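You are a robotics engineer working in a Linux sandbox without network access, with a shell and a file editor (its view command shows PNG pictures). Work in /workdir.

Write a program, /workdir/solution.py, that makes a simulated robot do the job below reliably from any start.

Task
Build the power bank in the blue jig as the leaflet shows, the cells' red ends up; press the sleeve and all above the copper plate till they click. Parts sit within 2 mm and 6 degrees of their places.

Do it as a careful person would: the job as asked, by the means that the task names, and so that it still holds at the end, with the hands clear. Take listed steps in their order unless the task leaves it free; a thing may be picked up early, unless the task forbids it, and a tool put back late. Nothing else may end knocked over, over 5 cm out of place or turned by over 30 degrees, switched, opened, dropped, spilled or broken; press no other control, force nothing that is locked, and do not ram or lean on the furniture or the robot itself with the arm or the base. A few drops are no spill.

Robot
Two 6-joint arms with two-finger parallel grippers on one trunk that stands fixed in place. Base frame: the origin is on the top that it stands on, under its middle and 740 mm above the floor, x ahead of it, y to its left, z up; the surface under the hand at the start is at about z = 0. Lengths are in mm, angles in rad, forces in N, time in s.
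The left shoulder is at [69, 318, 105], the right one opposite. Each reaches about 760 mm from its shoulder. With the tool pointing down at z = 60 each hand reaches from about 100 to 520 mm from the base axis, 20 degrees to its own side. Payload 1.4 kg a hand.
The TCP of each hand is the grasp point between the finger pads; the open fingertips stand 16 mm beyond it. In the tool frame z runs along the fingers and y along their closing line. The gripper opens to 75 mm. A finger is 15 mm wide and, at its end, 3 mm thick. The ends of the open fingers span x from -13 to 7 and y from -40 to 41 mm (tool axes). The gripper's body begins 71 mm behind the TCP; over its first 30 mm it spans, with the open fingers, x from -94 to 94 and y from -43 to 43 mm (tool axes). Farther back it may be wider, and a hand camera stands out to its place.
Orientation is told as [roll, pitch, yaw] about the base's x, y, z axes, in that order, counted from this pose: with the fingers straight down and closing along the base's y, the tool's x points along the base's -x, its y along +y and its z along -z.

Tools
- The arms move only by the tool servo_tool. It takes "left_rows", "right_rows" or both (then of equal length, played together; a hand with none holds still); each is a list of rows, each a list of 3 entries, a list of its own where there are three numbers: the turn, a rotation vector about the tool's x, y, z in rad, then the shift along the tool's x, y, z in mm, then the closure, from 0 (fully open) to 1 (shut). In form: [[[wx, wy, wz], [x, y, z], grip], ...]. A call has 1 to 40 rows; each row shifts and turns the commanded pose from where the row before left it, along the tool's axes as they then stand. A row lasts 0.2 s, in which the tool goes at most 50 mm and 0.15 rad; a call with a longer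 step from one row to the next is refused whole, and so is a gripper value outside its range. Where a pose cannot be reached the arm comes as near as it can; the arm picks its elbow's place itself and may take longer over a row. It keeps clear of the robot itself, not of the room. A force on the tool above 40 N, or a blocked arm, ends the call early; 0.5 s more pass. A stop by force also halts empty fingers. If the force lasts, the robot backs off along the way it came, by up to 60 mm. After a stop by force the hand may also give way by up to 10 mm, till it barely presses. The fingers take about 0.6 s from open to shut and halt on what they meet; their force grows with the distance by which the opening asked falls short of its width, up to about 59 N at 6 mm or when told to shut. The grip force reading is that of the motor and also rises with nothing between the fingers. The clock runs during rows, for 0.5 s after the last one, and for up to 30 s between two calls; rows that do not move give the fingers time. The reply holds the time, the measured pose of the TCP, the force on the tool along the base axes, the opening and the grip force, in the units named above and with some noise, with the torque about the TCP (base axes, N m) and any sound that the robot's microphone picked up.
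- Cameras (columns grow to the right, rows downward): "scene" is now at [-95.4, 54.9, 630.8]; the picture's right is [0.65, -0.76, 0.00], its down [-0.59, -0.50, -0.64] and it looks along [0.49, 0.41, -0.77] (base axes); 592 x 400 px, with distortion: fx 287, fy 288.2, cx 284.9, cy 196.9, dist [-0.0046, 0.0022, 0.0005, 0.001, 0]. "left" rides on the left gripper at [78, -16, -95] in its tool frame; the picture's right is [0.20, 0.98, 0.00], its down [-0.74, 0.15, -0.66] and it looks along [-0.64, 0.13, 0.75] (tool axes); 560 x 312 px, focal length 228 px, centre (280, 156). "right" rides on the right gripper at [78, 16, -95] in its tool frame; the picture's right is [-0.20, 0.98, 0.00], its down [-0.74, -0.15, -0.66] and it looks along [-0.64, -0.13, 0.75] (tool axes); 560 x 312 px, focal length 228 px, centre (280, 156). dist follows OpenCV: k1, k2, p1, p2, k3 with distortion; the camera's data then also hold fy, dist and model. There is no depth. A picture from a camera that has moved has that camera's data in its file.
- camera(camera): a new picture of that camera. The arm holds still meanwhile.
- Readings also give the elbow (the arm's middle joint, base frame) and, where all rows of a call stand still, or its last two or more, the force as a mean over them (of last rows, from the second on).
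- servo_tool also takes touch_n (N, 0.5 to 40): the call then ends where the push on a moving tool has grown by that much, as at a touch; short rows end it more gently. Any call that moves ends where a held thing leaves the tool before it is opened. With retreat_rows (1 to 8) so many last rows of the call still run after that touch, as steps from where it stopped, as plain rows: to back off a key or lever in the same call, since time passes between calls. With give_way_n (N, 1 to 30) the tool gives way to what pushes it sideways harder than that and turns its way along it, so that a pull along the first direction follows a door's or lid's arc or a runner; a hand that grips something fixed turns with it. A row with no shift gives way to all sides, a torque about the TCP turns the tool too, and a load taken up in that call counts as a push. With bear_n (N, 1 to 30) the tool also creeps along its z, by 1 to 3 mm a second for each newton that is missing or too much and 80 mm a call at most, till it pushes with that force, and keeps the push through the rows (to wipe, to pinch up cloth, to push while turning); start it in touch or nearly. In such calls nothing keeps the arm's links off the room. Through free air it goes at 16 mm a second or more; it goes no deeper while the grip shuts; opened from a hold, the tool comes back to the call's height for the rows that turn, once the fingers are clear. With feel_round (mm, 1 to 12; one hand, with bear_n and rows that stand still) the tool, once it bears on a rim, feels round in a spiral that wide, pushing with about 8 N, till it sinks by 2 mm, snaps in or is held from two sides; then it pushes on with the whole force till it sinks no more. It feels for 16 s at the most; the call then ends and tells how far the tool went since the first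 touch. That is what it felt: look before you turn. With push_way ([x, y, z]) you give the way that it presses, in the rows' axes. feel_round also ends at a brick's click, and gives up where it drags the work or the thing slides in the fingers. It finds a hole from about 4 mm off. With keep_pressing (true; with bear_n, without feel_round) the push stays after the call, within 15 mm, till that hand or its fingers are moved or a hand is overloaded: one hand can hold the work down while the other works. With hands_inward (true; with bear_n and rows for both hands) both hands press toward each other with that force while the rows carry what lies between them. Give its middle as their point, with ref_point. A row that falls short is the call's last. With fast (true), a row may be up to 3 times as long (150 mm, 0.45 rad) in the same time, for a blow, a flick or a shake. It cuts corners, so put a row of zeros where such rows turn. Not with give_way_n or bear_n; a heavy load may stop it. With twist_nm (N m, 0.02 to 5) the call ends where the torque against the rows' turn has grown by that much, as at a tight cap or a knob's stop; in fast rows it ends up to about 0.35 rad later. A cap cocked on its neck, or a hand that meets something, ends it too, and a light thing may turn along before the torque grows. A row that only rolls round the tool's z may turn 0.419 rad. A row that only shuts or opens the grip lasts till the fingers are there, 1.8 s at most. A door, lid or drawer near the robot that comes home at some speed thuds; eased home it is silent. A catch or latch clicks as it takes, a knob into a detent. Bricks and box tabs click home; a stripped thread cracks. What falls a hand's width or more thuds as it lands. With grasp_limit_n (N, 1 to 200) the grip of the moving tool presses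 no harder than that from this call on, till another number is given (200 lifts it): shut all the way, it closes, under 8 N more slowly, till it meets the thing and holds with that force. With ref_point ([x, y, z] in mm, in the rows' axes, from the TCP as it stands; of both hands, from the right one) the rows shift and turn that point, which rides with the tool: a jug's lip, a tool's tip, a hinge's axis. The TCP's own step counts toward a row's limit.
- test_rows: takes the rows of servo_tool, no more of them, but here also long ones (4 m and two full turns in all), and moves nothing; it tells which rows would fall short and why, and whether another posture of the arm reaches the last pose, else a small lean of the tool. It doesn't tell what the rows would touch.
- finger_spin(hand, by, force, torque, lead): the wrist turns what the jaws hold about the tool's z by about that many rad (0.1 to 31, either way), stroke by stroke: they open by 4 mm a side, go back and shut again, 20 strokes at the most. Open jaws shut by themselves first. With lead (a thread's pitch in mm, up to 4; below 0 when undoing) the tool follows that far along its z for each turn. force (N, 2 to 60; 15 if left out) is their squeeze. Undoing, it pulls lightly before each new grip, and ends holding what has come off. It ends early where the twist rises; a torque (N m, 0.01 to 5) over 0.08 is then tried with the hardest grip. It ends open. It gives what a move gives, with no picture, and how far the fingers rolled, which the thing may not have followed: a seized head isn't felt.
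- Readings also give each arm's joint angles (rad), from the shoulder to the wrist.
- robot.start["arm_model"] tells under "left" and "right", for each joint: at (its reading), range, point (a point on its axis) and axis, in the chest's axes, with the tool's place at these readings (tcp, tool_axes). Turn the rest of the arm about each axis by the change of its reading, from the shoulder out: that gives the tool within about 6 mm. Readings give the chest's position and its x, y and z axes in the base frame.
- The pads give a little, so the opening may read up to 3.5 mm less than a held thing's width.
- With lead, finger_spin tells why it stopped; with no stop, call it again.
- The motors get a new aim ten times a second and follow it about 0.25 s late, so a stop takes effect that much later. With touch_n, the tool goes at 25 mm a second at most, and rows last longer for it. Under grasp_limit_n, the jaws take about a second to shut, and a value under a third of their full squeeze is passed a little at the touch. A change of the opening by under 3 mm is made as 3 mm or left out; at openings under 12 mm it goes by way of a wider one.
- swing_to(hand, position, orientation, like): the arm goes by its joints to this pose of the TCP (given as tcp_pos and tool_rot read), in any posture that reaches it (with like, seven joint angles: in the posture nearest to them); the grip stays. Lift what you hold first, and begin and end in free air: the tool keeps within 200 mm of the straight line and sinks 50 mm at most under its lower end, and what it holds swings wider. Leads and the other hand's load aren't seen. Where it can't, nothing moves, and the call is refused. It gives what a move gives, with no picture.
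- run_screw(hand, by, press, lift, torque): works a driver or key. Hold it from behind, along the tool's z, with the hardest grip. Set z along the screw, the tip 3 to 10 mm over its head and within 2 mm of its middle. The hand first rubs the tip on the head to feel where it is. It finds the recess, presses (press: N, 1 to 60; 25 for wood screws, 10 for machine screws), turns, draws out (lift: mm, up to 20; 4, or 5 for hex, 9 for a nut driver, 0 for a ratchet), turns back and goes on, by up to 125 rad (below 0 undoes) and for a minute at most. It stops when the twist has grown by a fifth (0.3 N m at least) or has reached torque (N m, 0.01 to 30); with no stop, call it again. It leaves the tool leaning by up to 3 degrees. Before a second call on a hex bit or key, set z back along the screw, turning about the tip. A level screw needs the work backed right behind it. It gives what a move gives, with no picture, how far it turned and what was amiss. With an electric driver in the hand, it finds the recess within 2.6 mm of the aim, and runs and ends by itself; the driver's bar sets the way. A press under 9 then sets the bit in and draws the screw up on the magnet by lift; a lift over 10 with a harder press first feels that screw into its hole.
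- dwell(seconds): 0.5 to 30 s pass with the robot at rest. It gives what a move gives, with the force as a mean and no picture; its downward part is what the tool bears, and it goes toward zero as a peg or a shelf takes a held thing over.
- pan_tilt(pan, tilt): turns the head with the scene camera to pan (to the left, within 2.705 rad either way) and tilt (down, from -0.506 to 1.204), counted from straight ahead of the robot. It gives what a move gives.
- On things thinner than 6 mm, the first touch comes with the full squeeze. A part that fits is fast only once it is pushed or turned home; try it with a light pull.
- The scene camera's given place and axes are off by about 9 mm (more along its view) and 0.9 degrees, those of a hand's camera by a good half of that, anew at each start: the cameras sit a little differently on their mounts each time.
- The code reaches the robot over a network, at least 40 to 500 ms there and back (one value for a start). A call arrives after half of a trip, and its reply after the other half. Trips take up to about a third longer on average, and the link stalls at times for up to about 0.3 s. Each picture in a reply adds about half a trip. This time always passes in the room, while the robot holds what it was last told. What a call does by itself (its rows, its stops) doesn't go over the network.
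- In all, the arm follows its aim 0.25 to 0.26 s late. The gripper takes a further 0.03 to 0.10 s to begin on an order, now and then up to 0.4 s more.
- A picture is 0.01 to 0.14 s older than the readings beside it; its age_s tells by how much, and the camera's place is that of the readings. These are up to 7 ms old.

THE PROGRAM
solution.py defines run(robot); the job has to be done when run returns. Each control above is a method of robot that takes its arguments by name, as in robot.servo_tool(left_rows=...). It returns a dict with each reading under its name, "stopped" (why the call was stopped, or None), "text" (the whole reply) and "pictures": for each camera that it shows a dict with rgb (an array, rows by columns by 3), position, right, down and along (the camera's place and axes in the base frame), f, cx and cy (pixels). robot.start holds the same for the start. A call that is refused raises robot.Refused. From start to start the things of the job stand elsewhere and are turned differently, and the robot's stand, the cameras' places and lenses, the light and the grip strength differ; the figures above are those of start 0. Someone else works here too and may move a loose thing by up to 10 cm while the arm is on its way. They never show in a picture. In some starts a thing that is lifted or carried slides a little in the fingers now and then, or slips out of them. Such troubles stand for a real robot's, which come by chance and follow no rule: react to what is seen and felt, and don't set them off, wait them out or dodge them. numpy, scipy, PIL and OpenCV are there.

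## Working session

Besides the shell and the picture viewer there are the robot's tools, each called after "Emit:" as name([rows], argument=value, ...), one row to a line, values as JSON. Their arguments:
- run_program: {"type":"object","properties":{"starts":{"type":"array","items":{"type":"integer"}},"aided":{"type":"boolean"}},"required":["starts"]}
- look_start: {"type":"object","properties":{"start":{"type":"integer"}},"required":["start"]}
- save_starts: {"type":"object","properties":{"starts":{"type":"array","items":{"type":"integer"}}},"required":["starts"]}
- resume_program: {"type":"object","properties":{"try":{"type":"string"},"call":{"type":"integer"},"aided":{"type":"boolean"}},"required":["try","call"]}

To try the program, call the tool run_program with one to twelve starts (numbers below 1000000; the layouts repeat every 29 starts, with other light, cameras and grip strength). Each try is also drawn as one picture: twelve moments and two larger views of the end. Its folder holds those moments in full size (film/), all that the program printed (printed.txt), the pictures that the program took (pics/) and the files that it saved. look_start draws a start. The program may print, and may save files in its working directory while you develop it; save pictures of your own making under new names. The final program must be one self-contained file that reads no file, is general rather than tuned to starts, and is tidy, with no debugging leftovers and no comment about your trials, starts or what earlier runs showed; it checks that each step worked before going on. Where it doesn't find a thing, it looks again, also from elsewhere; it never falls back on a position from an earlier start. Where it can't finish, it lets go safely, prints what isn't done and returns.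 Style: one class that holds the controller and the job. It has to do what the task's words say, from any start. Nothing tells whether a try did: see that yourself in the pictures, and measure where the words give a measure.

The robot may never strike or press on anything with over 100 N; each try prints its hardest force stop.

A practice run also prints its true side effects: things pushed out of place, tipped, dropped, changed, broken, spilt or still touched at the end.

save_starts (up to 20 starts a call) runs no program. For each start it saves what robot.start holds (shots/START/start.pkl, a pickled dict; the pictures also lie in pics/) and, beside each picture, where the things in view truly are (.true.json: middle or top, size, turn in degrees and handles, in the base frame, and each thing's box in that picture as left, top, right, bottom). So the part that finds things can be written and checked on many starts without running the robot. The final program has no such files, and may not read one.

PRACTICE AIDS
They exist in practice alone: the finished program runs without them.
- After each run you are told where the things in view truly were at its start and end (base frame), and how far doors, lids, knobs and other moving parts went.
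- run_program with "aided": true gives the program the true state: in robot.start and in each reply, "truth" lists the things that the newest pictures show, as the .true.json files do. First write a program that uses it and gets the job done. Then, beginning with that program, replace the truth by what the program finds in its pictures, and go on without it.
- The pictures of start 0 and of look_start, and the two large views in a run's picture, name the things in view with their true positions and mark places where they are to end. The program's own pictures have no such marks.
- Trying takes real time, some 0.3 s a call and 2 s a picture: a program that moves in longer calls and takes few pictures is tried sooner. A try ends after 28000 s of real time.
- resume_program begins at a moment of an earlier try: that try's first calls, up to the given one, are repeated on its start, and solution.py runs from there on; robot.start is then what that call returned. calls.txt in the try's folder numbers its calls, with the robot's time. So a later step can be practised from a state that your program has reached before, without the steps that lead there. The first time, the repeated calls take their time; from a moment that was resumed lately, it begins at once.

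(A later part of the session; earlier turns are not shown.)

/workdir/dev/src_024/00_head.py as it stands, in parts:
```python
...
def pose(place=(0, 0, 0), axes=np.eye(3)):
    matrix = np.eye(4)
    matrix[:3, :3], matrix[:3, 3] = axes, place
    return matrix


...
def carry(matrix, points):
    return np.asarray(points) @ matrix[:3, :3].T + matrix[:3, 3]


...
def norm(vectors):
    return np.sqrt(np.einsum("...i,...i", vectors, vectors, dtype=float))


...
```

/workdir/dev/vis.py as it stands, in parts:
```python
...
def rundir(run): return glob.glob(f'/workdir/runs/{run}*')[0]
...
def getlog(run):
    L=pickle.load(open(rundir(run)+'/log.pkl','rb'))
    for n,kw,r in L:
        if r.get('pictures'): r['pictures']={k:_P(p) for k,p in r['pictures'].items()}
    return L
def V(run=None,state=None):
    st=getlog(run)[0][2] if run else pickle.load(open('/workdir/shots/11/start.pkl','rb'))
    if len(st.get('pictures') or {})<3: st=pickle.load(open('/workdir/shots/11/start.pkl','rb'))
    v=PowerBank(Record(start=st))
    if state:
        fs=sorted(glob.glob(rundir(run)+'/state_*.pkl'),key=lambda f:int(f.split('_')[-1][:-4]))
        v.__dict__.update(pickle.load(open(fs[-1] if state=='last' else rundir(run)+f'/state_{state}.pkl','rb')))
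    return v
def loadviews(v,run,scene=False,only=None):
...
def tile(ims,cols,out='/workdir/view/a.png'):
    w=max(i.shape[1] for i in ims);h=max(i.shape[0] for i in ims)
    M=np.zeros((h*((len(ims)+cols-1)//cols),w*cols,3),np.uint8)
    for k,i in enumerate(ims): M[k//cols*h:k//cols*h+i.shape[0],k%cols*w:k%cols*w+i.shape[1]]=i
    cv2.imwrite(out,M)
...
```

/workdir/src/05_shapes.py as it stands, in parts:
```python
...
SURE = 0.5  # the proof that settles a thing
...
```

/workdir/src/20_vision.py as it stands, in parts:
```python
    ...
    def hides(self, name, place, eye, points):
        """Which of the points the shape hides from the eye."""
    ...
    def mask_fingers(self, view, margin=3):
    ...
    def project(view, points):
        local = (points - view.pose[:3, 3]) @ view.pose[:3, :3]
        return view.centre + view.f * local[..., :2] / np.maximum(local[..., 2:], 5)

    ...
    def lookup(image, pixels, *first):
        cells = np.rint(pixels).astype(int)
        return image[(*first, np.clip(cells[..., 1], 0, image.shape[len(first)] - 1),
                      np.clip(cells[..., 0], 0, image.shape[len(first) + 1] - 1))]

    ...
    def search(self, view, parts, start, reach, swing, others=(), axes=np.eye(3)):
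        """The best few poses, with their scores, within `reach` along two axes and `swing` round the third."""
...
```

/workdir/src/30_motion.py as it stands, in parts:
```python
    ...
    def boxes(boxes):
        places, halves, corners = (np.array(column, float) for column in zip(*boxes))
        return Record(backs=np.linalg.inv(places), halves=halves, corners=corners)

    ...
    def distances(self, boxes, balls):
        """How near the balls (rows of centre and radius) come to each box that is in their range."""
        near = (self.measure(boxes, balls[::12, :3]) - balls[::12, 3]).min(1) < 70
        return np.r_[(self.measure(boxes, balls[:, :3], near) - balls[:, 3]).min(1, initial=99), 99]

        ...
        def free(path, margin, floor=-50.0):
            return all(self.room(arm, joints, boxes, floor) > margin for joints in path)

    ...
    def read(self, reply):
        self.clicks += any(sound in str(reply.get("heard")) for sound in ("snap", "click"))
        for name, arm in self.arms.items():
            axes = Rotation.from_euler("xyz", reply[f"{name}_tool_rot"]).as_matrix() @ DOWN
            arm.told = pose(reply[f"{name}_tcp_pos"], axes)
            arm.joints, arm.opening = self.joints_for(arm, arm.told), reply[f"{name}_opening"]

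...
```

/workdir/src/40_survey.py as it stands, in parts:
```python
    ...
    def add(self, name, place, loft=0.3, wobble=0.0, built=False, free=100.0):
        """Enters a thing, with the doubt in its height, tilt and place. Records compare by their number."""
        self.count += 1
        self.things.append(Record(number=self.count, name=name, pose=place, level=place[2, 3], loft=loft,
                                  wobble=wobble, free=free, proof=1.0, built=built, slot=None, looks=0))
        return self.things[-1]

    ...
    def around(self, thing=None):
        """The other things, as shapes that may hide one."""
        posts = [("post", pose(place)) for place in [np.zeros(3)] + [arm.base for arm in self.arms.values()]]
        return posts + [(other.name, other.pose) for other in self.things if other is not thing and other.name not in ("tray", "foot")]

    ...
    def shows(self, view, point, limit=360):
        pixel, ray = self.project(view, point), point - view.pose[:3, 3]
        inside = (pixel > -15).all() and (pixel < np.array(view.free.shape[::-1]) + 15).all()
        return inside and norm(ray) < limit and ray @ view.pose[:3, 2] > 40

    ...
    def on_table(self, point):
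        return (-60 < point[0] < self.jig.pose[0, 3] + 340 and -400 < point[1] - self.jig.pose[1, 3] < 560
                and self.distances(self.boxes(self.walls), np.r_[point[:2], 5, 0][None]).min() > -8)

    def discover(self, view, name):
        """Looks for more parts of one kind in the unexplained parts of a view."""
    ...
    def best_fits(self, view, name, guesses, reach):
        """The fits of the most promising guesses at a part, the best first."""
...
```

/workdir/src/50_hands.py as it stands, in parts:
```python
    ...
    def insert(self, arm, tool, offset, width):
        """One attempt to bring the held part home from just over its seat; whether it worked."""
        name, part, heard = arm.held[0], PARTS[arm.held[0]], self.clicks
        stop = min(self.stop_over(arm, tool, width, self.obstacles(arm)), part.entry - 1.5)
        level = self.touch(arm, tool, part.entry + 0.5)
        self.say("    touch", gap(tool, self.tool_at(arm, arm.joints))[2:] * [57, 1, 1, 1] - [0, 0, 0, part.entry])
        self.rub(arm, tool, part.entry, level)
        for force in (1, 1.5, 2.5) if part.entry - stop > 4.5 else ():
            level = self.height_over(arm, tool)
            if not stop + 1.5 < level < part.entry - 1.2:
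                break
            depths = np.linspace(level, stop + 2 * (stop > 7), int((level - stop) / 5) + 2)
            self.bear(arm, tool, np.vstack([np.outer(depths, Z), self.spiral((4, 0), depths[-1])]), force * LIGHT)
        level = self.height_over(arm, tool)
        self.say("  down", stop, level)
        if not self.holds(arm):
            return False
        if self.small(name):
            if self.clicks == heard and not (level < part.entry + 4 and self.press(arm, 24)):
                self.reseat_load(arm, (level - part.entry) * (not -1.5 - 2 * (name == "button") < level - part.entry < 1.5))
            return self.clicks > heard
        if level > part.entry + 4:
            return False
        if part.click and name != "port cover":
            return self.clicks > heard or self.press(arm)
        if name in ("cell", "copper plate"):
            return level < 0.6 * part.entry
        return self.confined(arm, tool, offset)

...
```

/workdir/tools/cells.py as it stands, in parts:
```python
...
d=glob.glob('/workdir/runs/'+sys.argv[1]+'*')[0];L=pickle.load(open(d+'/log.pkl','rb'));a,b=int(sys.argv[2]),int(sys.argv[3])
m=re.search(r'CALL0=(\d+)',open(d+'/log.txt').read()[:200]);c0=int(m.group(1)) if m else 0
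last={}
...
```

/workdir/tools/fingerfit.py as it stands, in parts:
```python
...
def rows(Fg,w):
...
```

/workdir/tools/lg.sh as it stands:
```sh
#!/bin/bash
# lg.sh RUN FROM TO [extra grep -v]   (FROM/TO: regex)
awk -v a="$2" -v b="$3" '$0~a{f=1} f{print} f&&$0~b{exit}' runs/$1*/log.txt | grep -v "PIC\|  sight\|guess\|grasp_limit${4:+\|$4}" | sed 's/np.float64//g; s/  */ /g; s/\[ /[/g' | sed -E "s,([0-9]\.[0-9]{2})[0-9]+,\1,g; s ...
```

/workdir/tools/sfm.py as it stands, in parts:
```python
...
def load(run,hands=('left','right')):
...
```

```bash
cd /workdir && cat > tools/layouts.py <<'E'
"""collects first truths per layout -> dev/layouts.pkl"""
import pickle,glob,json,re,os
D=pickle.load(open('dev/layouts.pkl','rb')) if os.path.exists('dev/layouts.pkl') else {'_done':set()}
def put(l,t,src):
    d=D.setdefault(l,{});n=t['name']
    if n=='round cell':
        if not any(abs(u['centre'][0]-t['centre'][0])+abs(u['centre'][1]-t['centre'][1])<12 for k,u in d.items() if k.startswith('round cell')) and sum(k.startswith('round cell') for k in d)<8: d['round cell %d'%len(d)]=t
    elif n not in d: d[n]=t
for s in range(29):
    for c in ['scene','left','right']:
        try: d=json.load(open(f'shots/{s}/pics/000_{c}.true.json'))
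        except: continue
        for t in d['things']: put(s,t,'shot')
for r in sorted(glob.glob('runs/*')):
    if r in D['_done'] or not os.path.exists(r+'/log.pkl'): continue
    D['_done'].add(r)
    if os.path.exists(r+'/log.txt') and not open(r+'/log.txt').readline().startswith('CALL0=0'): continue
    s=int(r.split('start')[1]);txt=open(r+'/log.txt').read() if os.path.exists(r+'/log.txt') else ''
    m=re.search(r'MARK (\d+) surveyed',txt);n=int(m.group(1)) if m else 40
    try: L=pickle.load(open(r+'/log.pkl','rb'))
    except Exception as e: continue
    for x in L[:n+1]:
        for t in (x[2].get('truth') if isinstance(x[2],dict) else None) or []: put(s%29,t,r)
pickle.dump(D,open('dev/layouts.pkl','wb'))
N={'assembly jig':'jig','button cap':'btn','torch module':'tor','charge indicator':'ind','bottom cap':'BC','top cap':'TC','cell frame':'FR','outer sleeve':'SL','copper contact plate':'cu'}
for l in range(29):
    d=D[l];o=''
    for k,n in N.items():
        t=d.get(k) or (next((u for q,u in d.items() if 'jig' in q),None) if n=='jig' else None)
        o+=' %s(%s)'%(n,'%d,%d%s'%(t['centre'][0],t['centre'][1],' T%d'%t['tilt'] if t['tilt'] else '') if t else '?')
    print(l,o,sum(k.startswith('round cell') for k in d),[(int(t['centre'][0]),int(t['centre'][1])) for k,t in d.items() if k.startswith('round cell') and t['tilt']])
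E
python tools/layouts.py
```

```text
0  jig(?) btn(115,164 T90) tor(491,117) ind(159,454) BC(365,407) TC(?) FR(366,498) SL(462,578) cu(349,267) 8 []
1  jig(?) btn(492,-176 T90) tor(233,-224 T90) ind(473,-235) BC(353,46) TC(454,52) FR(433,199) SL(441,327) cu(318,-90) 8 []
2  jig(?) btn(465,-150 T90) tor(330,-83) ind(171,-191) BC(337,18) TC(443,-18) FR(357,307) SL(460,175) cu(319,-175) 8 []
3  jig(?) btn(504,-329 T90) tor(298,-346) ind(75,-132) BC(304,-60) TC(418,-42) FR(-9,150) SL(338,142) cu(269,-187) 8 []
4  jig(?) btn(151,-36 T90) tor(494,145) ind(316,275) BC(366,184) TC(438,194) FR(423,524) SL(450,390) cu(362,25) 8 [(4, 146)]
5  jig(?) btn(369,-39 T90) tor(525,-196) ind(75,-178) BC(347,61) TC(454,-21) FR(146,-45) SL(427,186) cu(329,-180) 8 []
6  jig(?) btn(444,58 T90) tor(145,321) ind(347,198) BC(353,195) TC(451,186) FR(279,565) SL(415,335) cu(262,13) 8 []
7  jig(?) btn(?) tor(72,-49) ind(128,-98) BC(310,-100) TC(?) FR(392,207) SL(410,75) cu(268,-240) 8 []
8  jig(?) btn(?) tor(206,-87) ind(92,-49) BC(352,-11) TC(?) FR(66,94) SL(465,219) cu(372,-171) 8 []
9  jig(?) btn(?) tor(488,-171) ind(120,-92) BC(378,-57) TC(?) FR(39,154) SL(442,117) cu(328,-215) 8 []
10  jig(?) btn(190,-164 T90) tor(?) ind(408,-323) BC(381,-116) TC(?) FR(359,97) SL(440,89) cu(253,-261) 8 []
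11  jig(?) btn(?) tor(229,-82 T90) ind(141,-121) BC(281,6) TC(403,22) FR(308,293) SL(405,154) cu(308,-176) 8 []
12  jig(?) btn(?) tor(134,-228) ind(373,22) BC(370,-8) TC(?) FR(370,147) SL(459,140) cu(345,-147) 8 []
13  jig(?) btn(384,1 T90) tor(351,-293) ind(479,-179) BC(379,-17) TC(459,-50) FR(404,127) SL(106,-19) cu(317,-199) 8 []
14  jig(?) btn(?) tor(187,157) ind(168,-9) BC(343,215) TC(?) FR(368,420) SL(441,368) cu(318,60) 8 []
15  jig(?) btn(158,-112 T90) tor(200,-56) ind(326,67) BC(365,60) TC(?) FR(367,182) SL(470,200) cu(337,-119) 7 []
16  jig(?) btn(?) tor(423,-45) ind(181,-46) BC(359,86) TC(?) FR(352,330) SL(441,190) cu(318,-140) 8 []
17  jig(?) btn(345,-203 T90) tor(124,-187) ind(372,-255) BC(372,4) TC(141,48) FR(361,152) SL(447,155) cu(390,-138) 8 []
18  jig(?) btn(353,-16 T90) tor(139,-152) ind(233,-280 T34) BC(336,-91) TC(463,-83) FR(419,53) SL(404,175) cu(369,-252) 8 []
19  jig(?) btn(195,-142 T90) tor(396,-178 T90) ind(347,36) BC(357,129) TC(471,109) FR(452,223) SL(438,430) cu(347,-41) 8 [(67, 454)]
20  jig(?) btn(159,62 T90) tor(387,-120) ind(472,-73) BC(357,140) TC(?) FR(67,116) SL(452,325) cu(206,-27) 7 []
21  jig(?) btn(?) tor(418,20) ind(136,-150) BC(349,82) TC(?) FR(7,98) SL(413,385) cu(310,-98) 8 []
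22  jig(?) btn(493,19 T90) tor(469,-28) ind(328,-142) BC(354,120) TC(?) FR(371,261) SL(455,329) cu(305,-43) 7 []
23  jig(?) btn(?) tor(119,-193) ind(469,-284) BC(476,-207) TC(?) FR(415,242) SL(434,111) cu(319,-238) 8 [(169, -67)]
24  jig(?) btn(?) tor(275,-159) ind(51,-112) BC(343,81) TC(?) FR(400,342) SL(319,432) cu(369,-101) 8 [(165, 239)]
25  jig(?) btn(?) tor(?) ind(?) BC(299,-164) TC(408,-121) FR(373,117) SL(310,211) cu(259,-317) 8 []
26  jig(?) btn(166,-166 T90) tor(128,-347) ind(357,-45) BC(345,-125) TC(?) FR(370,126) SL(460,75) cu(308,-287) 8 []
27  jig(?) btn(?) tor(469,-181) ind(120,-21) BC(482,277) TC(?) FR(362,188) SL(453,138) cu(309,-130) 8 []
28  jig(?) btn(?) tor(190,-35) ind(435,-298) BC(349,34) TC(?) FR(356,175) SL(453,161) cu(283,-128) 8 []
```

```bash
cd /workdir && cat tools/torch.py tools/smallq.py; W=200 tools/lg.sh 028_start69 "built button" "built torch" "explore\|land\|rub\|load\|stack" | head -70
```

```text
exec(open('/workdir/dev/vis.py').read())
ims=[]
for run in sys.argv[1:]:
    v=V(run,'last');L=getlog(run);last=L[0][2];rows=[]
    for i,(n,kw,r) in enumerate(L):
        if n!='camera' or kw['camera']=='scene': continue
        tr=[t for t in (r.get('truth') or []) if 'torch' in t['name']]
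        if not tr: continue
        t=tr[0];h=kw['camera'];p=r['pictures'][h]
        w=v.view_of(h,p);arm=v.arms[h];w.joints=v.joints_for(arm,w.told@inverse(arm.mount));v.place_view(w)
        m=np.array(t['centre'],float);d=norm(m-w.pose[:3,3])
        if d>215 or m[2]>30: continue
        px=v.project(w,m).round().astype(int)
        if not(20<px[0]<540 and 20<px[1]<292): continue
        im=p['rgb'][px[1]-20:px[1]+20,px[0]-20:px[0]+20]
        im=(255*np.clip(im/200,0,1)**.7).astype(np.uint8)[::-1,::-1,::-1]
        im=cv2.resize(im,None,fx=4,fy=4,interpolation=cv2.INTER_CUBIC).copy()
        cv2.putText(im,'%s/%d t%s'%(run[-2:],i,'%s y%d'%(t['tilt'],t['yaw'])),(2,12),0,.4,(0,255,255));rows.append(im)
    print(run,len(rows))
    ims+=rows[-16:]+[np.zeros((160,160,3),np.uint8)]*(-len(rows[-16:])%8)
tile(ims,8)
exec(open('/workdir/dev/vis.py').read())
name=sys.argv[1];key={'button':'button','torch':'torch','indicator':'indicator'}[name];data=[]
for run in sys.argv[2:]:
    v=V(run,'last');L=getlog(run);last=L[0][2];v.things=[t for t in v.things if t.built and t not in v.stack[1:]];v.casts={};out=[]
    for i,(n,kw,r) in enumerate(L):
        if 'clock' in r and n!='camera': last=r
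        if n!='camera' or kw['camera']=='scene': continue
        h=kw['camera'];w=v.view_of(h,r['pictures'][h])
        tr=[t for t in (r.get('truth') or []) if key in t['name']]
        if not tr: continue
        t=tr[0];arm=v.arms[h];w.joints=v.joints_for(arm,w.told@inverse(arm.mount));w.opening=last[h+'_opening'];v.place_view(w);v.mask_fingers(w)
        m=np.array(t['centre'],float);d=norm(m-w.pose[:3,3])
        if d>235 or m[2]>20 or not v.shows(w,m): continue
        p=m*(1,1,0);g=[flat(*p)] if t['tilt']<15 or t['tilt']>165 else v.fallen(name,p,0)
        f=v.best_fits(w,name,[(x,0) for x in g],9)
        if not f: continue
        f=f[0];top=v.models[name].top;ray=unit(w.pose[:3,3]-carry(f.pose,Z*top/2));c=ray@f.pose[:3,2]
        tone=lambda q:v.lookup(w.tones,v.project(w,carry(f.pose,np.array(q,float))))[...,:3].mean(0)
        e=top*(c>0);R=PARTS[name].width*.39
        mid=tone([(a,b,e) for a in(-1,0,1) for b in(-1,0,1)]);ring=tone([(R*np.cos(a),R*np.sin(a),e) for a in np.arange(12)*np.pi/6])
        out.append((i,int(d),t['tilt'],round(float(c),2),round(float(f.score),2),round(float(f.fill),2),mid.round(2),ring.round(2)))
    data+=[(run,)+o for o in out]
pickle.dump(data,open(f'/workdir/dev/q_{name}.pkl','wb'))
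== MARK 496 built button cpu 141 wall 1403 rss 364
SHIFT torch [229. -76.8 5.98] ('right', (16.67), ([315.88, -48.22, 1.9 ]), (0.95), ([-0.74, 0. , -0.67]))
 stands [(0.29, 1.0), (0.33, 1.0), (0.28, 1.0), (0.23, -0.1), (0.31, 1.0), (0.31, 1.0), (0.33, 1.0), (0.33, 1.0), (0.21, -0.0)]
 end 0.8 0.49
 spot torch 0.31 0.91 [-3.13 -0.39 -0.01 0.17 -0.07 -0.06]
 spot torch 0.11 1.0 [3.19 0.6 0.04 -0.16 1.22 0.9 ]
 GONE torch
 MISSED torch 23.4
 NEW torch 190 0.14 [230.01 -82.64 5.66] 0.0 []
 NEW torch 193 0.18 [231.23 -81.89 5.34] 0.0 [('torch', 190)]
 NEW torch 194 0.09 [229.67 -82.08 8.4 ] 0.0 [('torch', 193)]
 NEW torch 195 0.19 [231.23 -82.81 8.97] 0.0 [('torch', 194)]
 NEW torch 196 0.17 [231.52 -80.55 3.71] 0.0 [('torch', 195)]
 NEW torch 197 0.18 [229.55 -82.88 12.98] 0.0 [('torch', 196)]
 NEW torch 199 0.33 [230.75 -82.48 5.19] 0.0 [('torch', 197)]
 NEW torch 200 0.58 [229.9 -82.61 5.31] 0.0 [('torch', 199)]
SHIFT torch [228.86 -76.7 5.31] ('right', (22.67), ([315.88, -48.22, 1.9 ]), (0.95), ([-0.74, 0. , -0.67]))
 stands [(0.32, 1.0), (0.32, 1.0), (0.33, 1.0), (0.22, 0.7), (0.32, 1.0), (0.35, 1.0), (0.31, 1.0), (0.35, 1.0)]
 end 0.81 0.47
 spot torch 0.37 0.86 [-3.07 -0.31 -0.03 0.57 -0.36 -0.23]
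 spot torch 0.16 1.0 [4.87 -0.2 0.6 -0.5 1.05 1.08]
 GONE torch
 MISSED torch 23.4
 NEW torch 202 0.07 [229.21 -84.96 8.79] 0.0 []
 NEW torch 208 0.28 [230.63 -82.25 6.4 ] 0.0 [('torch', 202)]
 NEW torch 212 0.41 [231.46 -82.12 14.6 ] 0.0 [('torch', 208)]
 NEW torch 213 0.4 [229.46 -82.66 6.32] 0.0 [('torch', 212)]
SHIFT torch [228.37 -76.67 6.37] ('right', (28.76), ([315.88, -48.22, 1.9 ]), (0.95), ([-0.74, 0. , -0.67]))
 stands [(0.32, 1.0), (0.23, 1.0), (0.28, 0.9), (0.19, -0.1), (0.26, -0.0), (0.35, 1.0), (0.32, 1.0), (0.32, 1.0)]
 end 0.71 0.5
 spot torch 0.36 0.88 [-2.11 -0.75 -0.25 0.29 0.04 0.19]
 spot torch 0.09 1.0 [4.39 0.52 -0.07 0.19 0.69 0.82]
 GONE torch
 MISSED torch 23.4
 NEW torch 217 0.11 [230.21 -82.38 5.46] 0.0 []
 NEW torch 234 0.57 [229.31 -82.3 4.97] 0.0 [('torch', 217)]
SHIFT torch [230.7 -88.14 4.97] ('right', (14.93), ([318. , -6.9, 6.5]), (6.12e-17), ([-0.95, 0. , 0.31]))
 stands [(0.26, 1.0), (0.41, 1.0), (0.23, 0.7), (0.2, 0.5), (0.2, 0.5), (0.39, 1.0), (0.19, 0.2), (0.25, -0.1), (0.26, -0.1)]
 end -0.74 0.37
 RIVAL
 MISSED torch 23.4
SHIFT torch [230.01 -77.02 7.28] ('right', (34.62), ([315.88, -48.22, 1.9 ]), (0.95), ([-0.74, 0. , -0.67]))
 stands [(0.34, 1.0), (0.35, 1.0), (0.35, 1.0), (0.22, 1.0), (0.23, 0.9), (0.34, 1.0), (0.34, 1.0), (0.34, 1.0), (0.23, -0.0)]
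 end 0.8 0.47
 spot torch 0.33 0.83 [-2.02 -0.59 2.91 -0.74 0.46 -0.34]
 spot torch 0.04 1.0 [-2.01 -0.37 2.3 -1.12 -0.78 0.8 ]
 GONE torch
 MISSED torch 23.4
 NEW torch 237 0.07 [230.44 -81.49 4.32] 0.0 []
 NEW torch 239 0.17 [233.18 -80.55 6.26] 0.0 [('torch', 237)]
 NEW torch 240 0.15 [229.65 -81.62 4.95] 0.0 [('torch', 239)]
 NEW torch 242 0.41 [230.43 -81.26 4.04] 0.0 [('torch', 240)]
SHIFT torch [231.31 -87.67 4.86] ('right', (17.08), ([312. , -21.9, 6.5]), (6.12e-17), ([0.94, 0.34, 0. ]))
 stands [(0.3, 1.0), (0.34, 1.0), (0.3, 1.0), (0.29, 1.0), (0.18, 0.8), (0.25, 0.1), (0.24, -0.2), (0.34, 1.0), (0.32, 0.0)]
 end -0.65 0.39
 RIVAL
 MISSED torch 23.4
SHIFT torch [230.99 -77.6 8. ] ('right', (40.78), ([315.88, -18.22, 1.9 ]), (0.95), ([-0.74, 0. , -0.67]))
 stands [(0.35, 1.0), (0.35, 1.0), (0.36, 1.0), (0.33, 1.0), (0.25, 0.8), (0.33, 1.0), (0.35, 1.0), (0.34, 1.0), (0.22, -0.0)]
 end 0.79 0.42
 spot torch 0.35 0.84 [2.7 -0.59 -1.92 1.94 -0.27 1.69]
 spot torch 0.17 1.0 [1.35 1.1 5.57 -1.48 0.67 0.2 ]
 GONE torch
 MISSED torch 23.4
 NEW torch 246 0.12 [226.42 -82.77 5.65] 0.0 []
 NEW torch 249 0.17 [229.34 -81.59 4.43] 0.0 [('torch', 246)]
 NEW torch 250 0.22 [230.32 -80.01 1.18] 0.0 [('torch', 249)]
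 NEW torch 251 0.21 [230.55 -80.29 2.18] 0.0 [('torch', 250)]
 NEW torch 252 0.46 [230.61 -82.1 6.27] 0.0 [('torch', 251)]
SHIFT torch [228.27 -76.44 6.45] ('right', (21.81), ([314.12, -48.22, 1.9 ]), (0.95), ([0.85, 0. , -0.53]))
```

```bash
cd /workdir && python tools/torch.py 028_start69 028_start62 028_start31 028_start84 028_start47
```

```text
028_start69 15
028_start62 0
028_start31 3
028_start84 0
028_start47 5
```

View /workdir/view/a.png

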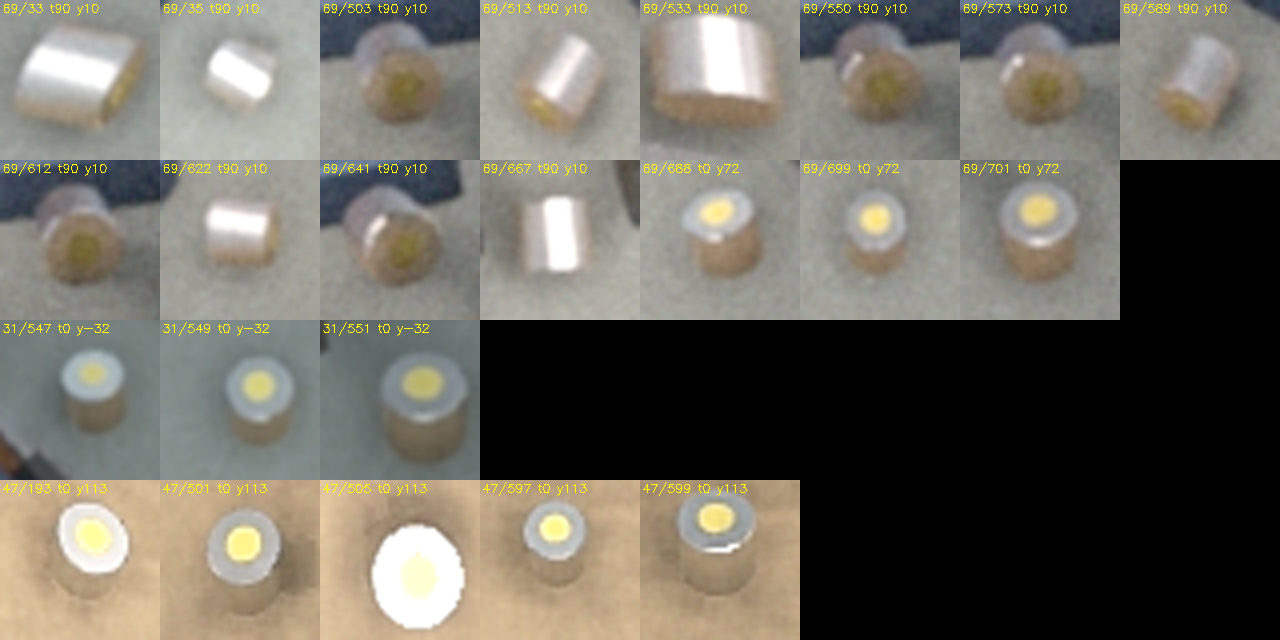

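```bash
cd /workdir && cat > tools/raw.py <<'E'
"""raw.py RUN:call ... [cols=] : raw pictures"""
exec(open('/workdir/dev/vis.py').read())
o=dict(a.split('=') for a in sys.argv[1:] if '=' in a);ims=[];C={}
for a in sys.argv[1:]:
    if '=' in a: continue
    run,ns=a.split(':');L=C.setdefault(run,None) or getlog(run);C[run]=L
    import re
    c0=int(re.search(r'CALL0=(\d+)',open(rundir(run)+'/log.txt').read()[:200]).group(1))
    for n in ns.split(','):
        n=int(n)-c0
        while L[n][0]!='camera': n+=1
        h,p=list(L[n][2]['pictures'].items())[0];im=p['rgb'][...,::-1]
        im=(255*np.clip(im/235,0,1)**.75).astype(np.uint8)
        if h!='scene': im=im[::-1,::-1]
        s=float(o.get('sc',1));im=cv2.resize(im,None,fx=s,fy=s,interpolation=cv2.INTER_CUBIC).copy()
        cv2.putText(im,'%s/%d'%(run[-2:],n+c0),(250,14),0,.5,(0,255,255));ims.append(im)
tile(ims,int(o.get('cols',2)))
E
python tools/raw.py 028_start69:1,503 028_start31:1 028_start62:1 028_start84:4 028_start47:1 cols=2
```

```text
(no output)
```

View /workdir/view/a.png

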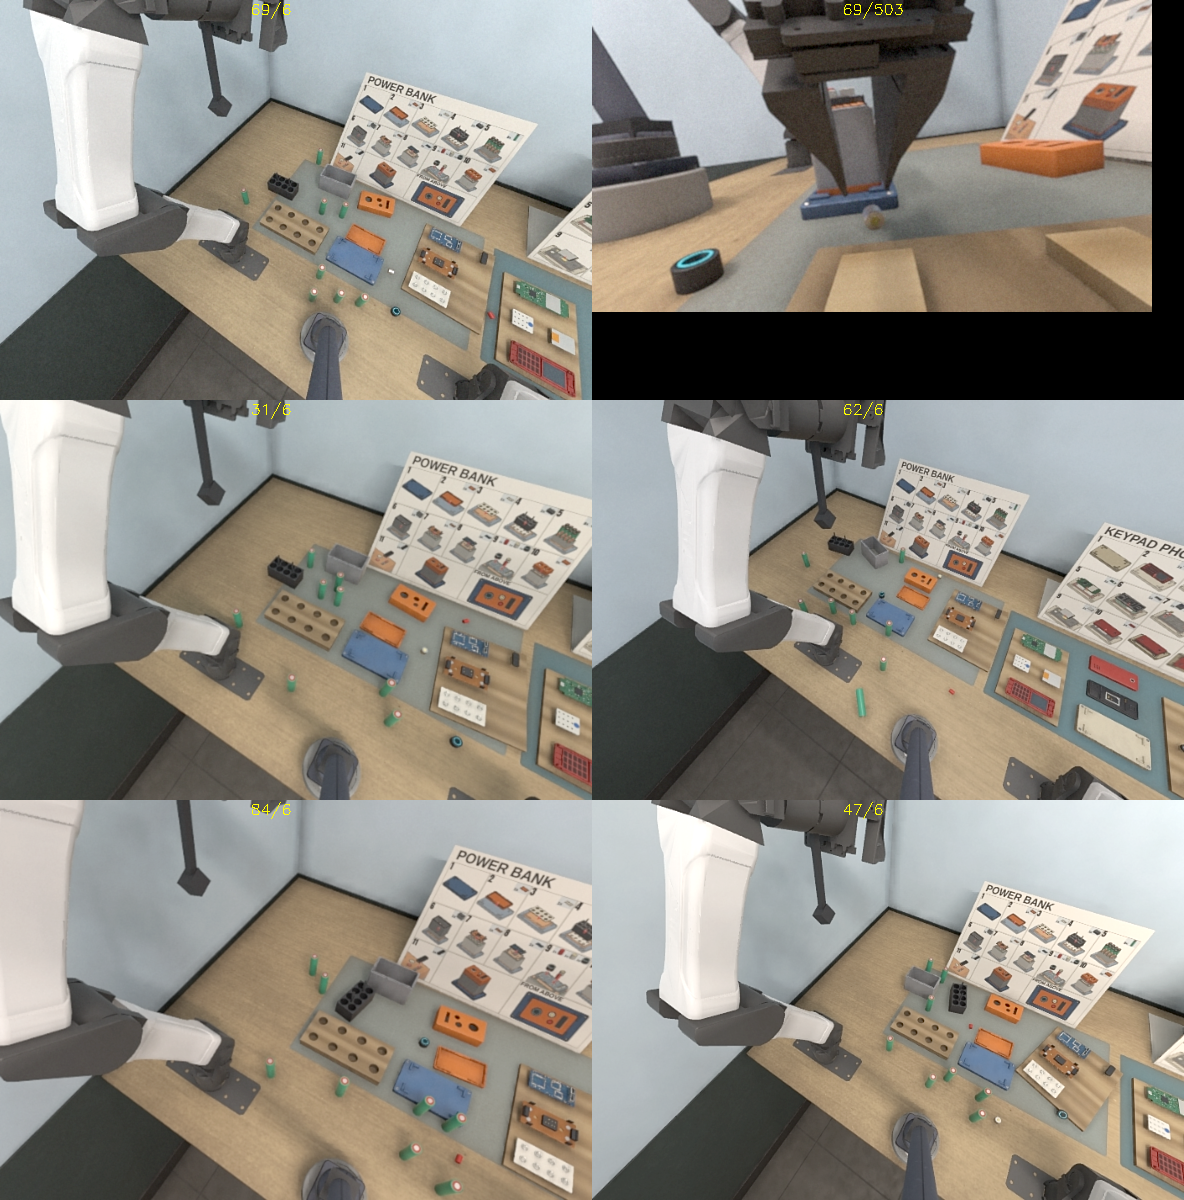

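```bash
cd /workdir && grep -n "spot torch" -B3 runs/028_start69/log.txt | grep PIC | head -8; ls runs/028_start69/show | tr '\n' ' ' | tail -c 400; grep "guess torch" runs/028_start62/log.txt | grep -E "\[(48|49|50)[0-9]\., +1[345][0-9]\." | head; cat tools/sh.py
```

```text
1262-   #503 PIC 135 right
1415-   #550 PIC 156 right
1492-   #573 PIC 166 right
1614-   #612 PIC 182 right
1703-   #641 PIC 194 right
1792-   #667 PIC 205 right
1809-   #688 PIC 209 right
1835-   #701 PIC 214 right
409.png 423.png 428.png 430.png 439.png 449.png 451.png 460.png 470.png 472.png 481.png 483.png 496.png 501.png 503.png 548.png 550.png 571.png 573.png 610.png 612.png 639.png 641.png 665.png 667.png 676.png 686.png 688.png 699.png 701.png 710.png 712.png 726.png 731.png 733.png 742.png 744.png 757.png 760.png 762.png 768.png 770.png 784.png 787.png 789.png 796.png 798.png 801.png 806.png 815.png """sh.py run n1 n2 ... [crop=x0,y0,x1,y1] [cols=2]: tile show pictures"""
import sys,glob,cv2,numpy as np
import os
if os.path.exists('/workdir/view/a.png'): os.remove('/workdir/view/a.png')
d=glob.glob('/workdir/runs/'+sys.argv[1]+'*')[0];crop=(250,0,900,560);cols=2;sc=1;fs=[]
for a in sys.argv[2:]:
    if a.startswith('crop='): crop=eval(a[5:])
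    elif a.startswith('cols='): cols=int(a[5:])
    elif a.startswith('sc='): sc=float(a[3:])
    elif '/' in a: r,n=a.split('/');fs.append(glob.glob('/workdir/runs/'+r+'*')[0]+'/show/%03d.png'%int(n))
    else: fs.append(d+'/show/%03d.png'%int(a))
ims=[cv2.resize(cv2.imread(f)[crop[1]:crop[3],crop[0]:crop[2]],None,fx=sc,fy=sc,interpolation=cv2.INTER_AREA if sc<1 else cv2.INTER_CUBIC) for f in fs];h,w=ims[0].shape[:2]
M=np.zeros((h*((len(ims)+cols-1)//cols),w*cols,3),np.uint8)
for k,i in enumerate(ims): M[k//cols*h:k//cols*h+h,k%cols*w:k%cols*w+w]=i
cv2.imwrite('/workdir/view/a.png',M)
```

```bash
cd /workdir && python tools/sh.py 028_start69 501 503 665 667 686 688 crop=350,180,800,480 cols=3
```

```text
(no output)
```

View /workdir/view/a.png

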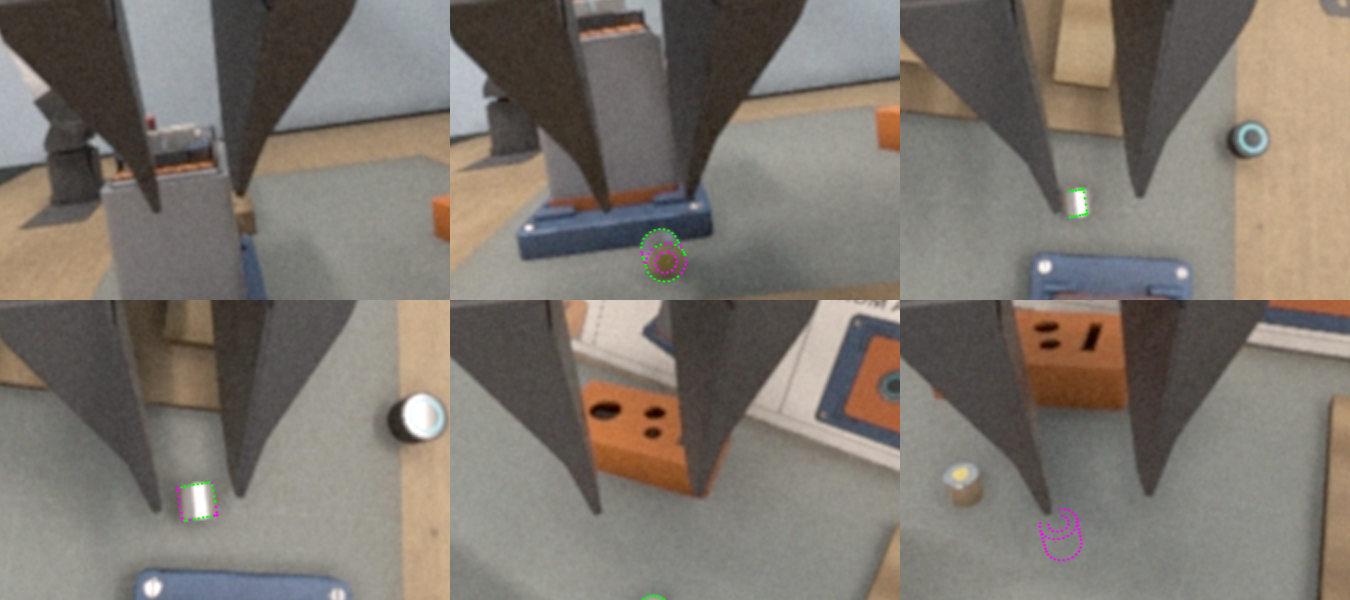

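```bash
cd /workdir && cat > /tmp/a.py <<'E'
exec(open('/workdir/dev/vis.py').read())
run='028_start62';v=V(run,'last');p=np.array([494,145,6.])
print(v.jig.pose[:3,3],v.on_table(p),v.distances(v.boxes(v.walls),np.r_[p[:2],5,0][None]),[ (w[0][:3,3].round(),w[1]) for w in v.walls])
k=np.argsort(norm(v.table-p))[:4];print(v.table[k],v.interest[k],v.interest.sum())
ws=loadviews(v,run);ims=[]
for w in ws:
    v.mask_fingers(w);d=norm(p-w.pose[:3,3])
    if v.shows(w,p,400):
        px=v.project(w,p).round().astype(int)
        if 20<px[0]<540 and 20<px[1]<292 and w.free[px[1],px[0]]:
            im=(255*np.clip(w.image[px[1]-20:px[1]+20,px[0]-20:px[0]+20]/200,0,1)**.7).astype(np.uint8)[::-1,::-1,::-1]
            im=cv2.resize(im,None,fx=4,fy=4,interpolation=cv2.INTER_CUBIC).copy();cv2.putText(im,'%d d%d'%(w.k,d),(2,12),0,.4,(0,255,255));ims.append(im)
tile(ims[:32],8)
E
python /tmp/a.py; grep "^explore" runs/028_start62/log.txt | cut -c1-150 | sed -n '10,40p;55,66p' | awk 'NR%3==0'
```

```text
[261.25 208.66   0.2 ] True [34.7 99. ] [(array([   0., 1290.,    0.]), (2000, 500, 2000)), (array([ 630., -392.,   93.]), (60, np.float64(220.0), 200)), (array([653., 220.,  93.]), (60, np.float64(218.0), 200)), (array([ 319., -208.,    4.]), (75, 110, 4)), (array([ 319., -208.,   12.]), (60, 100, 12))]
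[[480.   148.27  10.  ]
 [480.   133.27  10.  ]
 [480.   163.27  10.  ]
 [465.   148.27  10.  ]] [0.   0.   0.   0.61] 40.72940078708562
explore left 48.52 296.91 ['cell', 'torch'] [('torch', 0.19), ('torch', 0.42)]
explore left 23.72 206.18 ['torch'] [('torch', 0.19), ('torch', 0.42)]
explore left 21.62 173.41 ['torch'] [('torch', 0.02), ('torch', 0.42)]
explore left 24.98 136.85 ['torch'] [('torch', 0.02), ('torch', 0.42), ('torch', 0.28)]
explore left 15.3 130.78 ['torch'] [('torch', 0.02), ('torch', 0.4), ('torch', 0.1)]
explore right 9.64 97.41 ['torch'] [('torch', 0.4), ('torch', 0.1)]
explore right 74.37 87.39 ['torch'] [('torch', 0.4), ('torch', 0.1), ('torch', 0.28), ('torch', 0.37), ('torch', 0.19)]
explore right 8.73 87.17 ['torch'] [('torch', 0.4), ('torch', 0.1), ('torch', 0.25), ('torch', 0.29), ('torch', 0.18)]
explore left 8.5 76.64 ['torch'] [('torch', 0.4), ('torch', 0.1), ('torch', 0.1), ('torch', 0.09), ('torch', 0.01)]
explore left 5.3 68.74 ['torch'] [('torch', 0.3), ('torch', 0.1), ('torch', 0.1), ('torch', 0.09), ('torch', 0.01)]
explore right 15.27 40.99 ['torch'] [('torch', 0.01), ('torch', 0.01), ('torch', 0.01), ('torch', 0.05)]
explore right 0.45 40.84 ['torch'] [('torch', 0.01), ('torch', 0.01), ('torch', 0.01)]
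explore right 24.91 40.79 ['torch'] [('torch', 0.04), ('torch', 0.01), ('torch', 0.01), ('torch', 0.15)]
explore right 7.05 40.74 ['torch'] [('torch', 0.11), ('torch', 0.01), ('torch', 0.01), ('torch', 0.46)]
```

View /workdir/view/a.png

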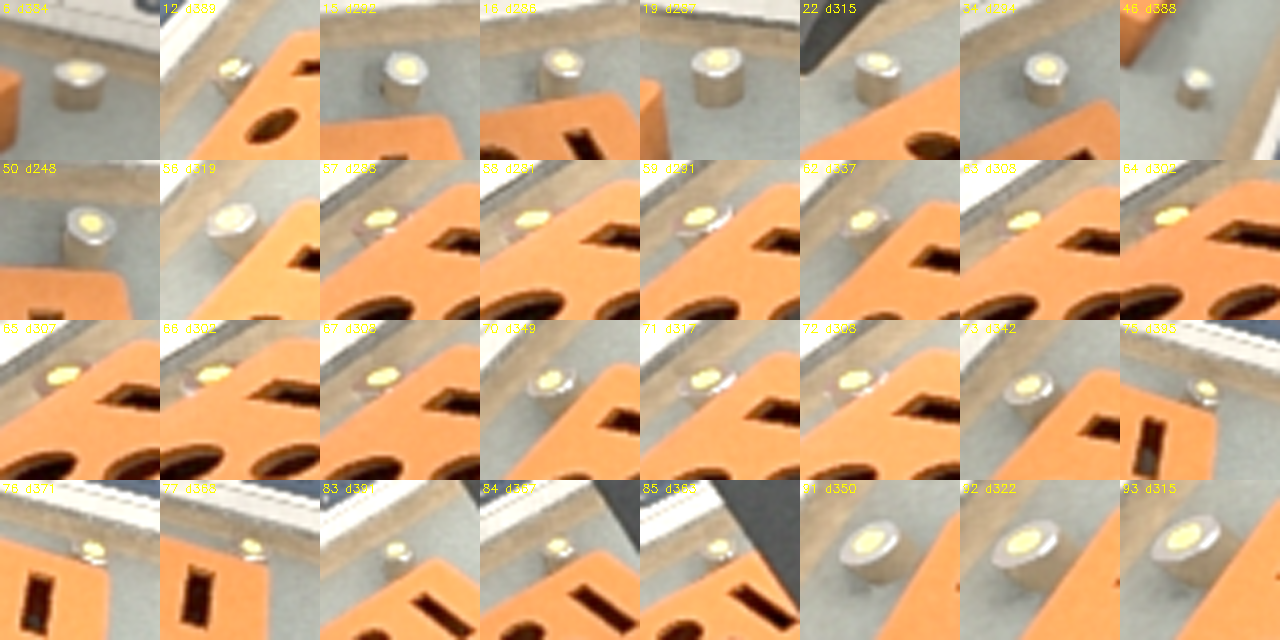

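```bash
cd /workdir && cat > tools/disc.py <<'E'
"""disc.py out names RUN...: per-view discovery of small parts in the survey views; true and false fits"""
exec(open('/workdir/dev/vis.py').read())
import re
out=sys.argv[1];names=sys.argv[2].replace('_',' ').split(',');KEY={'button':'button cap','torch':'torch module','indicator':'charge indicator','port cover':'port cover'}
LAY=pickle.load(open('/workdir/dev/layouts.pkl','rb'));rows=[]
def crop(w,px,r=20):
    im=cv2.getRectSubPix(np.clip(w.image,0,255).astype(np.uint8),(2*r,2*r),tuple(map(float,px)))
    return (255*np.clip(im/200,0,1)**.7).astype(np.uint8)[::-1,::-1,::-1]
for run in sys.argv[3:]:
    txt=open(rundir(run)+'/log.txt').read();m=re.search(r'MARK (\d+) surveyed',txt)
    if not m: continue
    n=int(m.group(1));v=V(run,n);v.dropped=set();L=getlog(run);npic=sum(x[0]=='camera' for x in L[:n]);v.casts={}
    v.walls=[(p@pose(Z*50*(h[2]==200 and 'old'!='')) if h[2]==200 and p[2,3]<110 else p,h,c) for p,h,c in v.walls]
    T={}
    for x in L[:n]:
        for t in x[2].get('truth') or []: T.setdefault(t['name'],t)
    T={**LAY[int(run.split('start')[1])%29],**T}
    v.things=[t for t in v.things if t.proof>=SURE and t.name not in names]
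    for w in loadviews(v,run,only=set(range(1,min(npic,36)))):
        v.mask_fingers(w)
        for name in names:
            t=T.get(KEY[name]);fits=[]
            def try_out(view,name,guesses,reach,mask):
                f=v.best_fits(view,name,guesses,reach)
                if f: fits.append(f[0])
            v.try_out=try_out;v.discover(w,name)
            mid=lambda f:carry(f.pose,Z*v.models[name].top/2)
            if t:
                p=np.array(t['centre'],float);px=v.project(w,p);d=norm(p-w.pose[:3,3])
                vis=v.shows(w,p,330) and (px>8).all() and (px<(552,304)).all() and v.lookup(cv2.erode(w.free,np.ones((9,9))),px) and not any(v.hides(o,pl,w.pose[:3,3],p[None]+0.)[0] for o,pl in v.around() if o not in('bottom cap',))
                hit=[f for f in fits if norm(v.project(w,mid(f))-px)<9*228/d+3];fits=[f for f in fits if not any(f is h for h in hit)]
                if vis:
                    f=max(hit,key=lambda f:f.quality,default=None)
                    rows.append(dict(run=run,k=w.k,name=name,true=True,d=d,tilt=t['tilt'],q=f.quality if f else -1,s=f.score if f else 0,fill=f.fill if f else 0,z=f.pose[2,2] if f else 0,pose=f and f.pose,im=crop(w,px)))
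            for f in fits:
                if f.quality>v.models[name].fair-0.05 and t: rows.append(dict(run=run,k=w.k,name=name,true=False,d=norm(mid(f)-w.pose[:3,3]),q=f.quality,s=f.score,fill=f.fill,z=f.pose[2,2],pose=f.pose,im=crop(w,v.project(w,mid(f)))))
    pickle.dump(rows,open(f'/workdir/dev/{out}.pkl','wb'))
E
cat > tools/discsum.py <<'E'
exec(open('/workdir/dev/vis.py').read())
R=sum([pickle.load(open(f,'rb')) for f in glob.glob(f'/workdir/dev/{sys.argv[1]}?.pkl')],[]);v=V()
for name in sorted({r['name'] for r in R}):
    fair=v.models[name].fair;T=[r for r in R if r['name']==name and r['true']];F=[r for r in R if r['name']==name and not r['true']]
    print(name,'fair %.2f'%fair,'false>fair+.05:',sum(r['q']>fair+.05 for r in F),'>+.15',sum(r['q']>fair+.15 for r in F),'>+.25',sum(r['q']>fair+.25 for r in F))
    for lab,sel in (('stand',lambda r:r['tilt']<45),('lying',lambda r:r['tilt']>=45)):
        for a,b in((0,200),(200,260),(260,330)):
            q=np.array([r['q'] for r in T if sel(r) and a<=r['d']<b])
            if len(q): print('  ',lab,a,'n',len(q),'none',(q<0).sum(),'ok',(q>fair+.05).sum(),'q',np.percentile(q[q>=0],[10,50,90]) if (q>=0).any() else '','wrong stance',sum((abs(r['z'])>.5)!=(r['tilt']<45) for r in T if sel(r) and a<=r['d']<b and r['q']>fair+.05))
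if len(sys.argv)>2:
    name=sys.argv[2].replace('_',' ');fair=v.models[name].fair
    S=sorted([r for r in R if r['name']==name and r['true'] and r['q']<fair+.05 and r['d']<290],key=lambda r:r['run']) if sys.argv[3]=='miss' else sorted([r for r in R if r['name']==name and not r['true']],key=lambda r:-r['q'])[:60]
    S=S[::len(S)//60+1];ims=[]
    for r in S:
        im=cv2.resize(r['im'],None,fx=3,fy=3,interpolation=cv2.INTER_CUBIC).copy();cv2.putText(im,'%s:%s/%d z%.0f'%(r['run'][1:3],r['run'][-2:],r['k'],r['z']),(1,10),0,.38,(0,255,255));cv2.putText(im,'s%.2f f%.2f'%(r['s'],r['fill']),(1,116),0,.38,(0,255,255));ims.append(im)
    tile(ims,10)
E
ls runs | grep -E "^(019|024|026|028)" | tr '\n' ' '; A=$(ls runs | grep -E "^(024|026|028)" | awk 'NR%2==0'); B=$(ls runs | grep -E "^(024|026|028)" | awk 'NR%2==1'); export OMP_NUM_THREADS=1 OPENBLAS_NUM_THREADS=1; time (python tools/disc.py d0a torch,button,indicator,port_cover $A & python tools/disc.py d0b torch,button,indicator,port_cover $B; wait); python tools/discsum.py d0 torch miss
```

```text
019_start29 019_start30 019_start31 019_start34 024_start33 024_start35 024_start40 024_start42 024_start46 024_start47 024_start48 024_start55 024_start61 026_start33 026_start35 026_start40 026_start42 026_start46 026_start47 026_start48 026_start61 028_start31 028_start47 028_start62 028_start64 028_start69 028_start75 028_start77 028_start84 028_start90 button fair 0.33 false>fair+.05: 4 >+.15 2 >+.25 1
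   lying 0 n 3 none 0 ok 3 q [0.83 0.84 0.86] wrong stance 0
   lying 200 n 22 none 0 ok 22 q [0.72 0.83 0.88] wrong stance 0
   lying 260 n 35 none 2 ok 33 q [0.75 0.84 0.89] wrong stance 4
indicator fair 0.26 false>fair+.05: 98 >+.15 60 >+.25 35
   stand 0 n 1 none 0 ok 1 q [0.58 0.58 0.58] wrong stance 0
   stand 200 n 22 none 0 ok 21 q [0.37 0.49 0.6 ] wrong stance 0
   stand 260 n 62 none 0 ok 60 q [0.38 0.48 0.55] wrong stance 0
port cover fair 0.25 false>fair+.05: 27 >+.15 12 >+.25 7
   stand 0 n 3 none 0 ok 3 q [0.83 0.84 0.87] wrong stance 0
   stand 200 n 18 none 1 ok 17 q [0.69 0.87 0.92] wrong stance 0
   stand 260 n 17 none 0 ok 17 q [0.62 0.77 0.91] wrong stance 0
torch fair 0.30 false>fair+.05: 166 >+.15 54 >+.25 11
   stand 200 n 13 none 1 ok 12 q [0.6  0.71 0.8 ] wrong stance 0
   stand 260 n 33 none 8 ok 25 q [0.49 0.62 0.68] wrong stance 1
   lying 0 n 1 none 0 ok 1 q [0.4 0.4 0.4] wrong stance 0
   lying 200 n 15 none 0 ok 13 q [0.35 0.42 0.48] wrong stance 0
   lying 260 n 10 none 0 ok 8 q [0.34 0.43 0.53] wrong stance 0
real	1m28.929s
user	2m49.265s
sys	0m1.709s
```

```bash
cd /workdir && cp view/a.png view/b.png && python tools/discsum.py d0 torch false >/dev/null && python - <<'E'
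import cv2,numpy as np
a=cv2.imread('/workdir/view/b.png');b=cv2.imread('/workdir/view/a.png');cv2.imwrite('/workdir/view/a.png',np.vstack([a,np.full((6,1200,3),255,np.uint8),b[:600]]))
E
```

```text
(no output)
```

View /workdir/view/a.png

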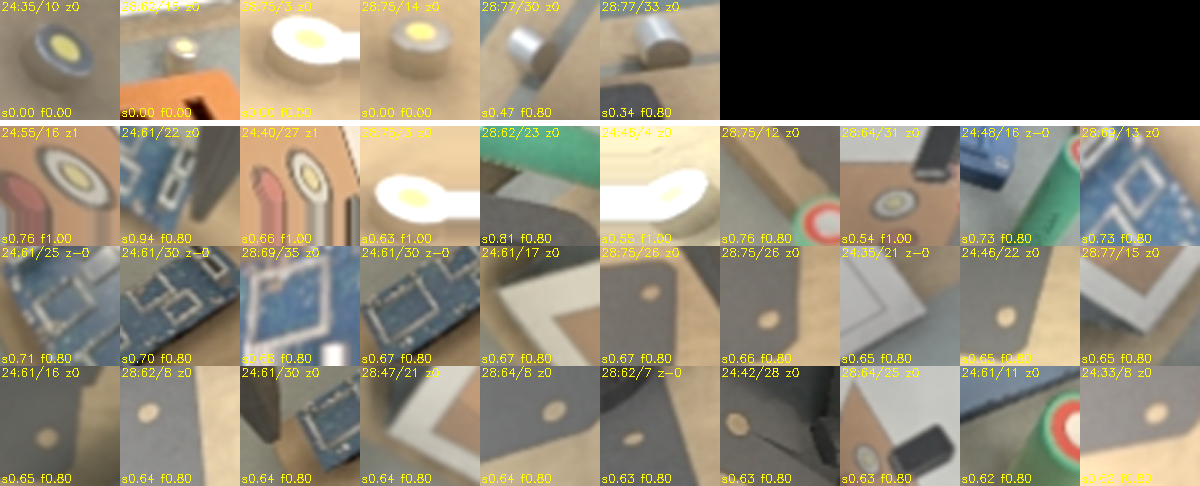

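```bash
cd /workdir && python tools/discsum.py d0 indicator false >/dev/null; cp view/a.png view/b.png && python tools/discsum.py d0 port_cover false >/dev/null && python - <<'E'
import cv2,numpy as np
a=cv2.imread('/workdir/view/b.png');b=cv2.imread('/workdir/view/a.png');cv2.imwrite('/workdir/view/a.png',np.vstack([a[:480],np.full((6,1200,3),255,np.uint8),b[:240]]))
E
```

```text
(no output)
```

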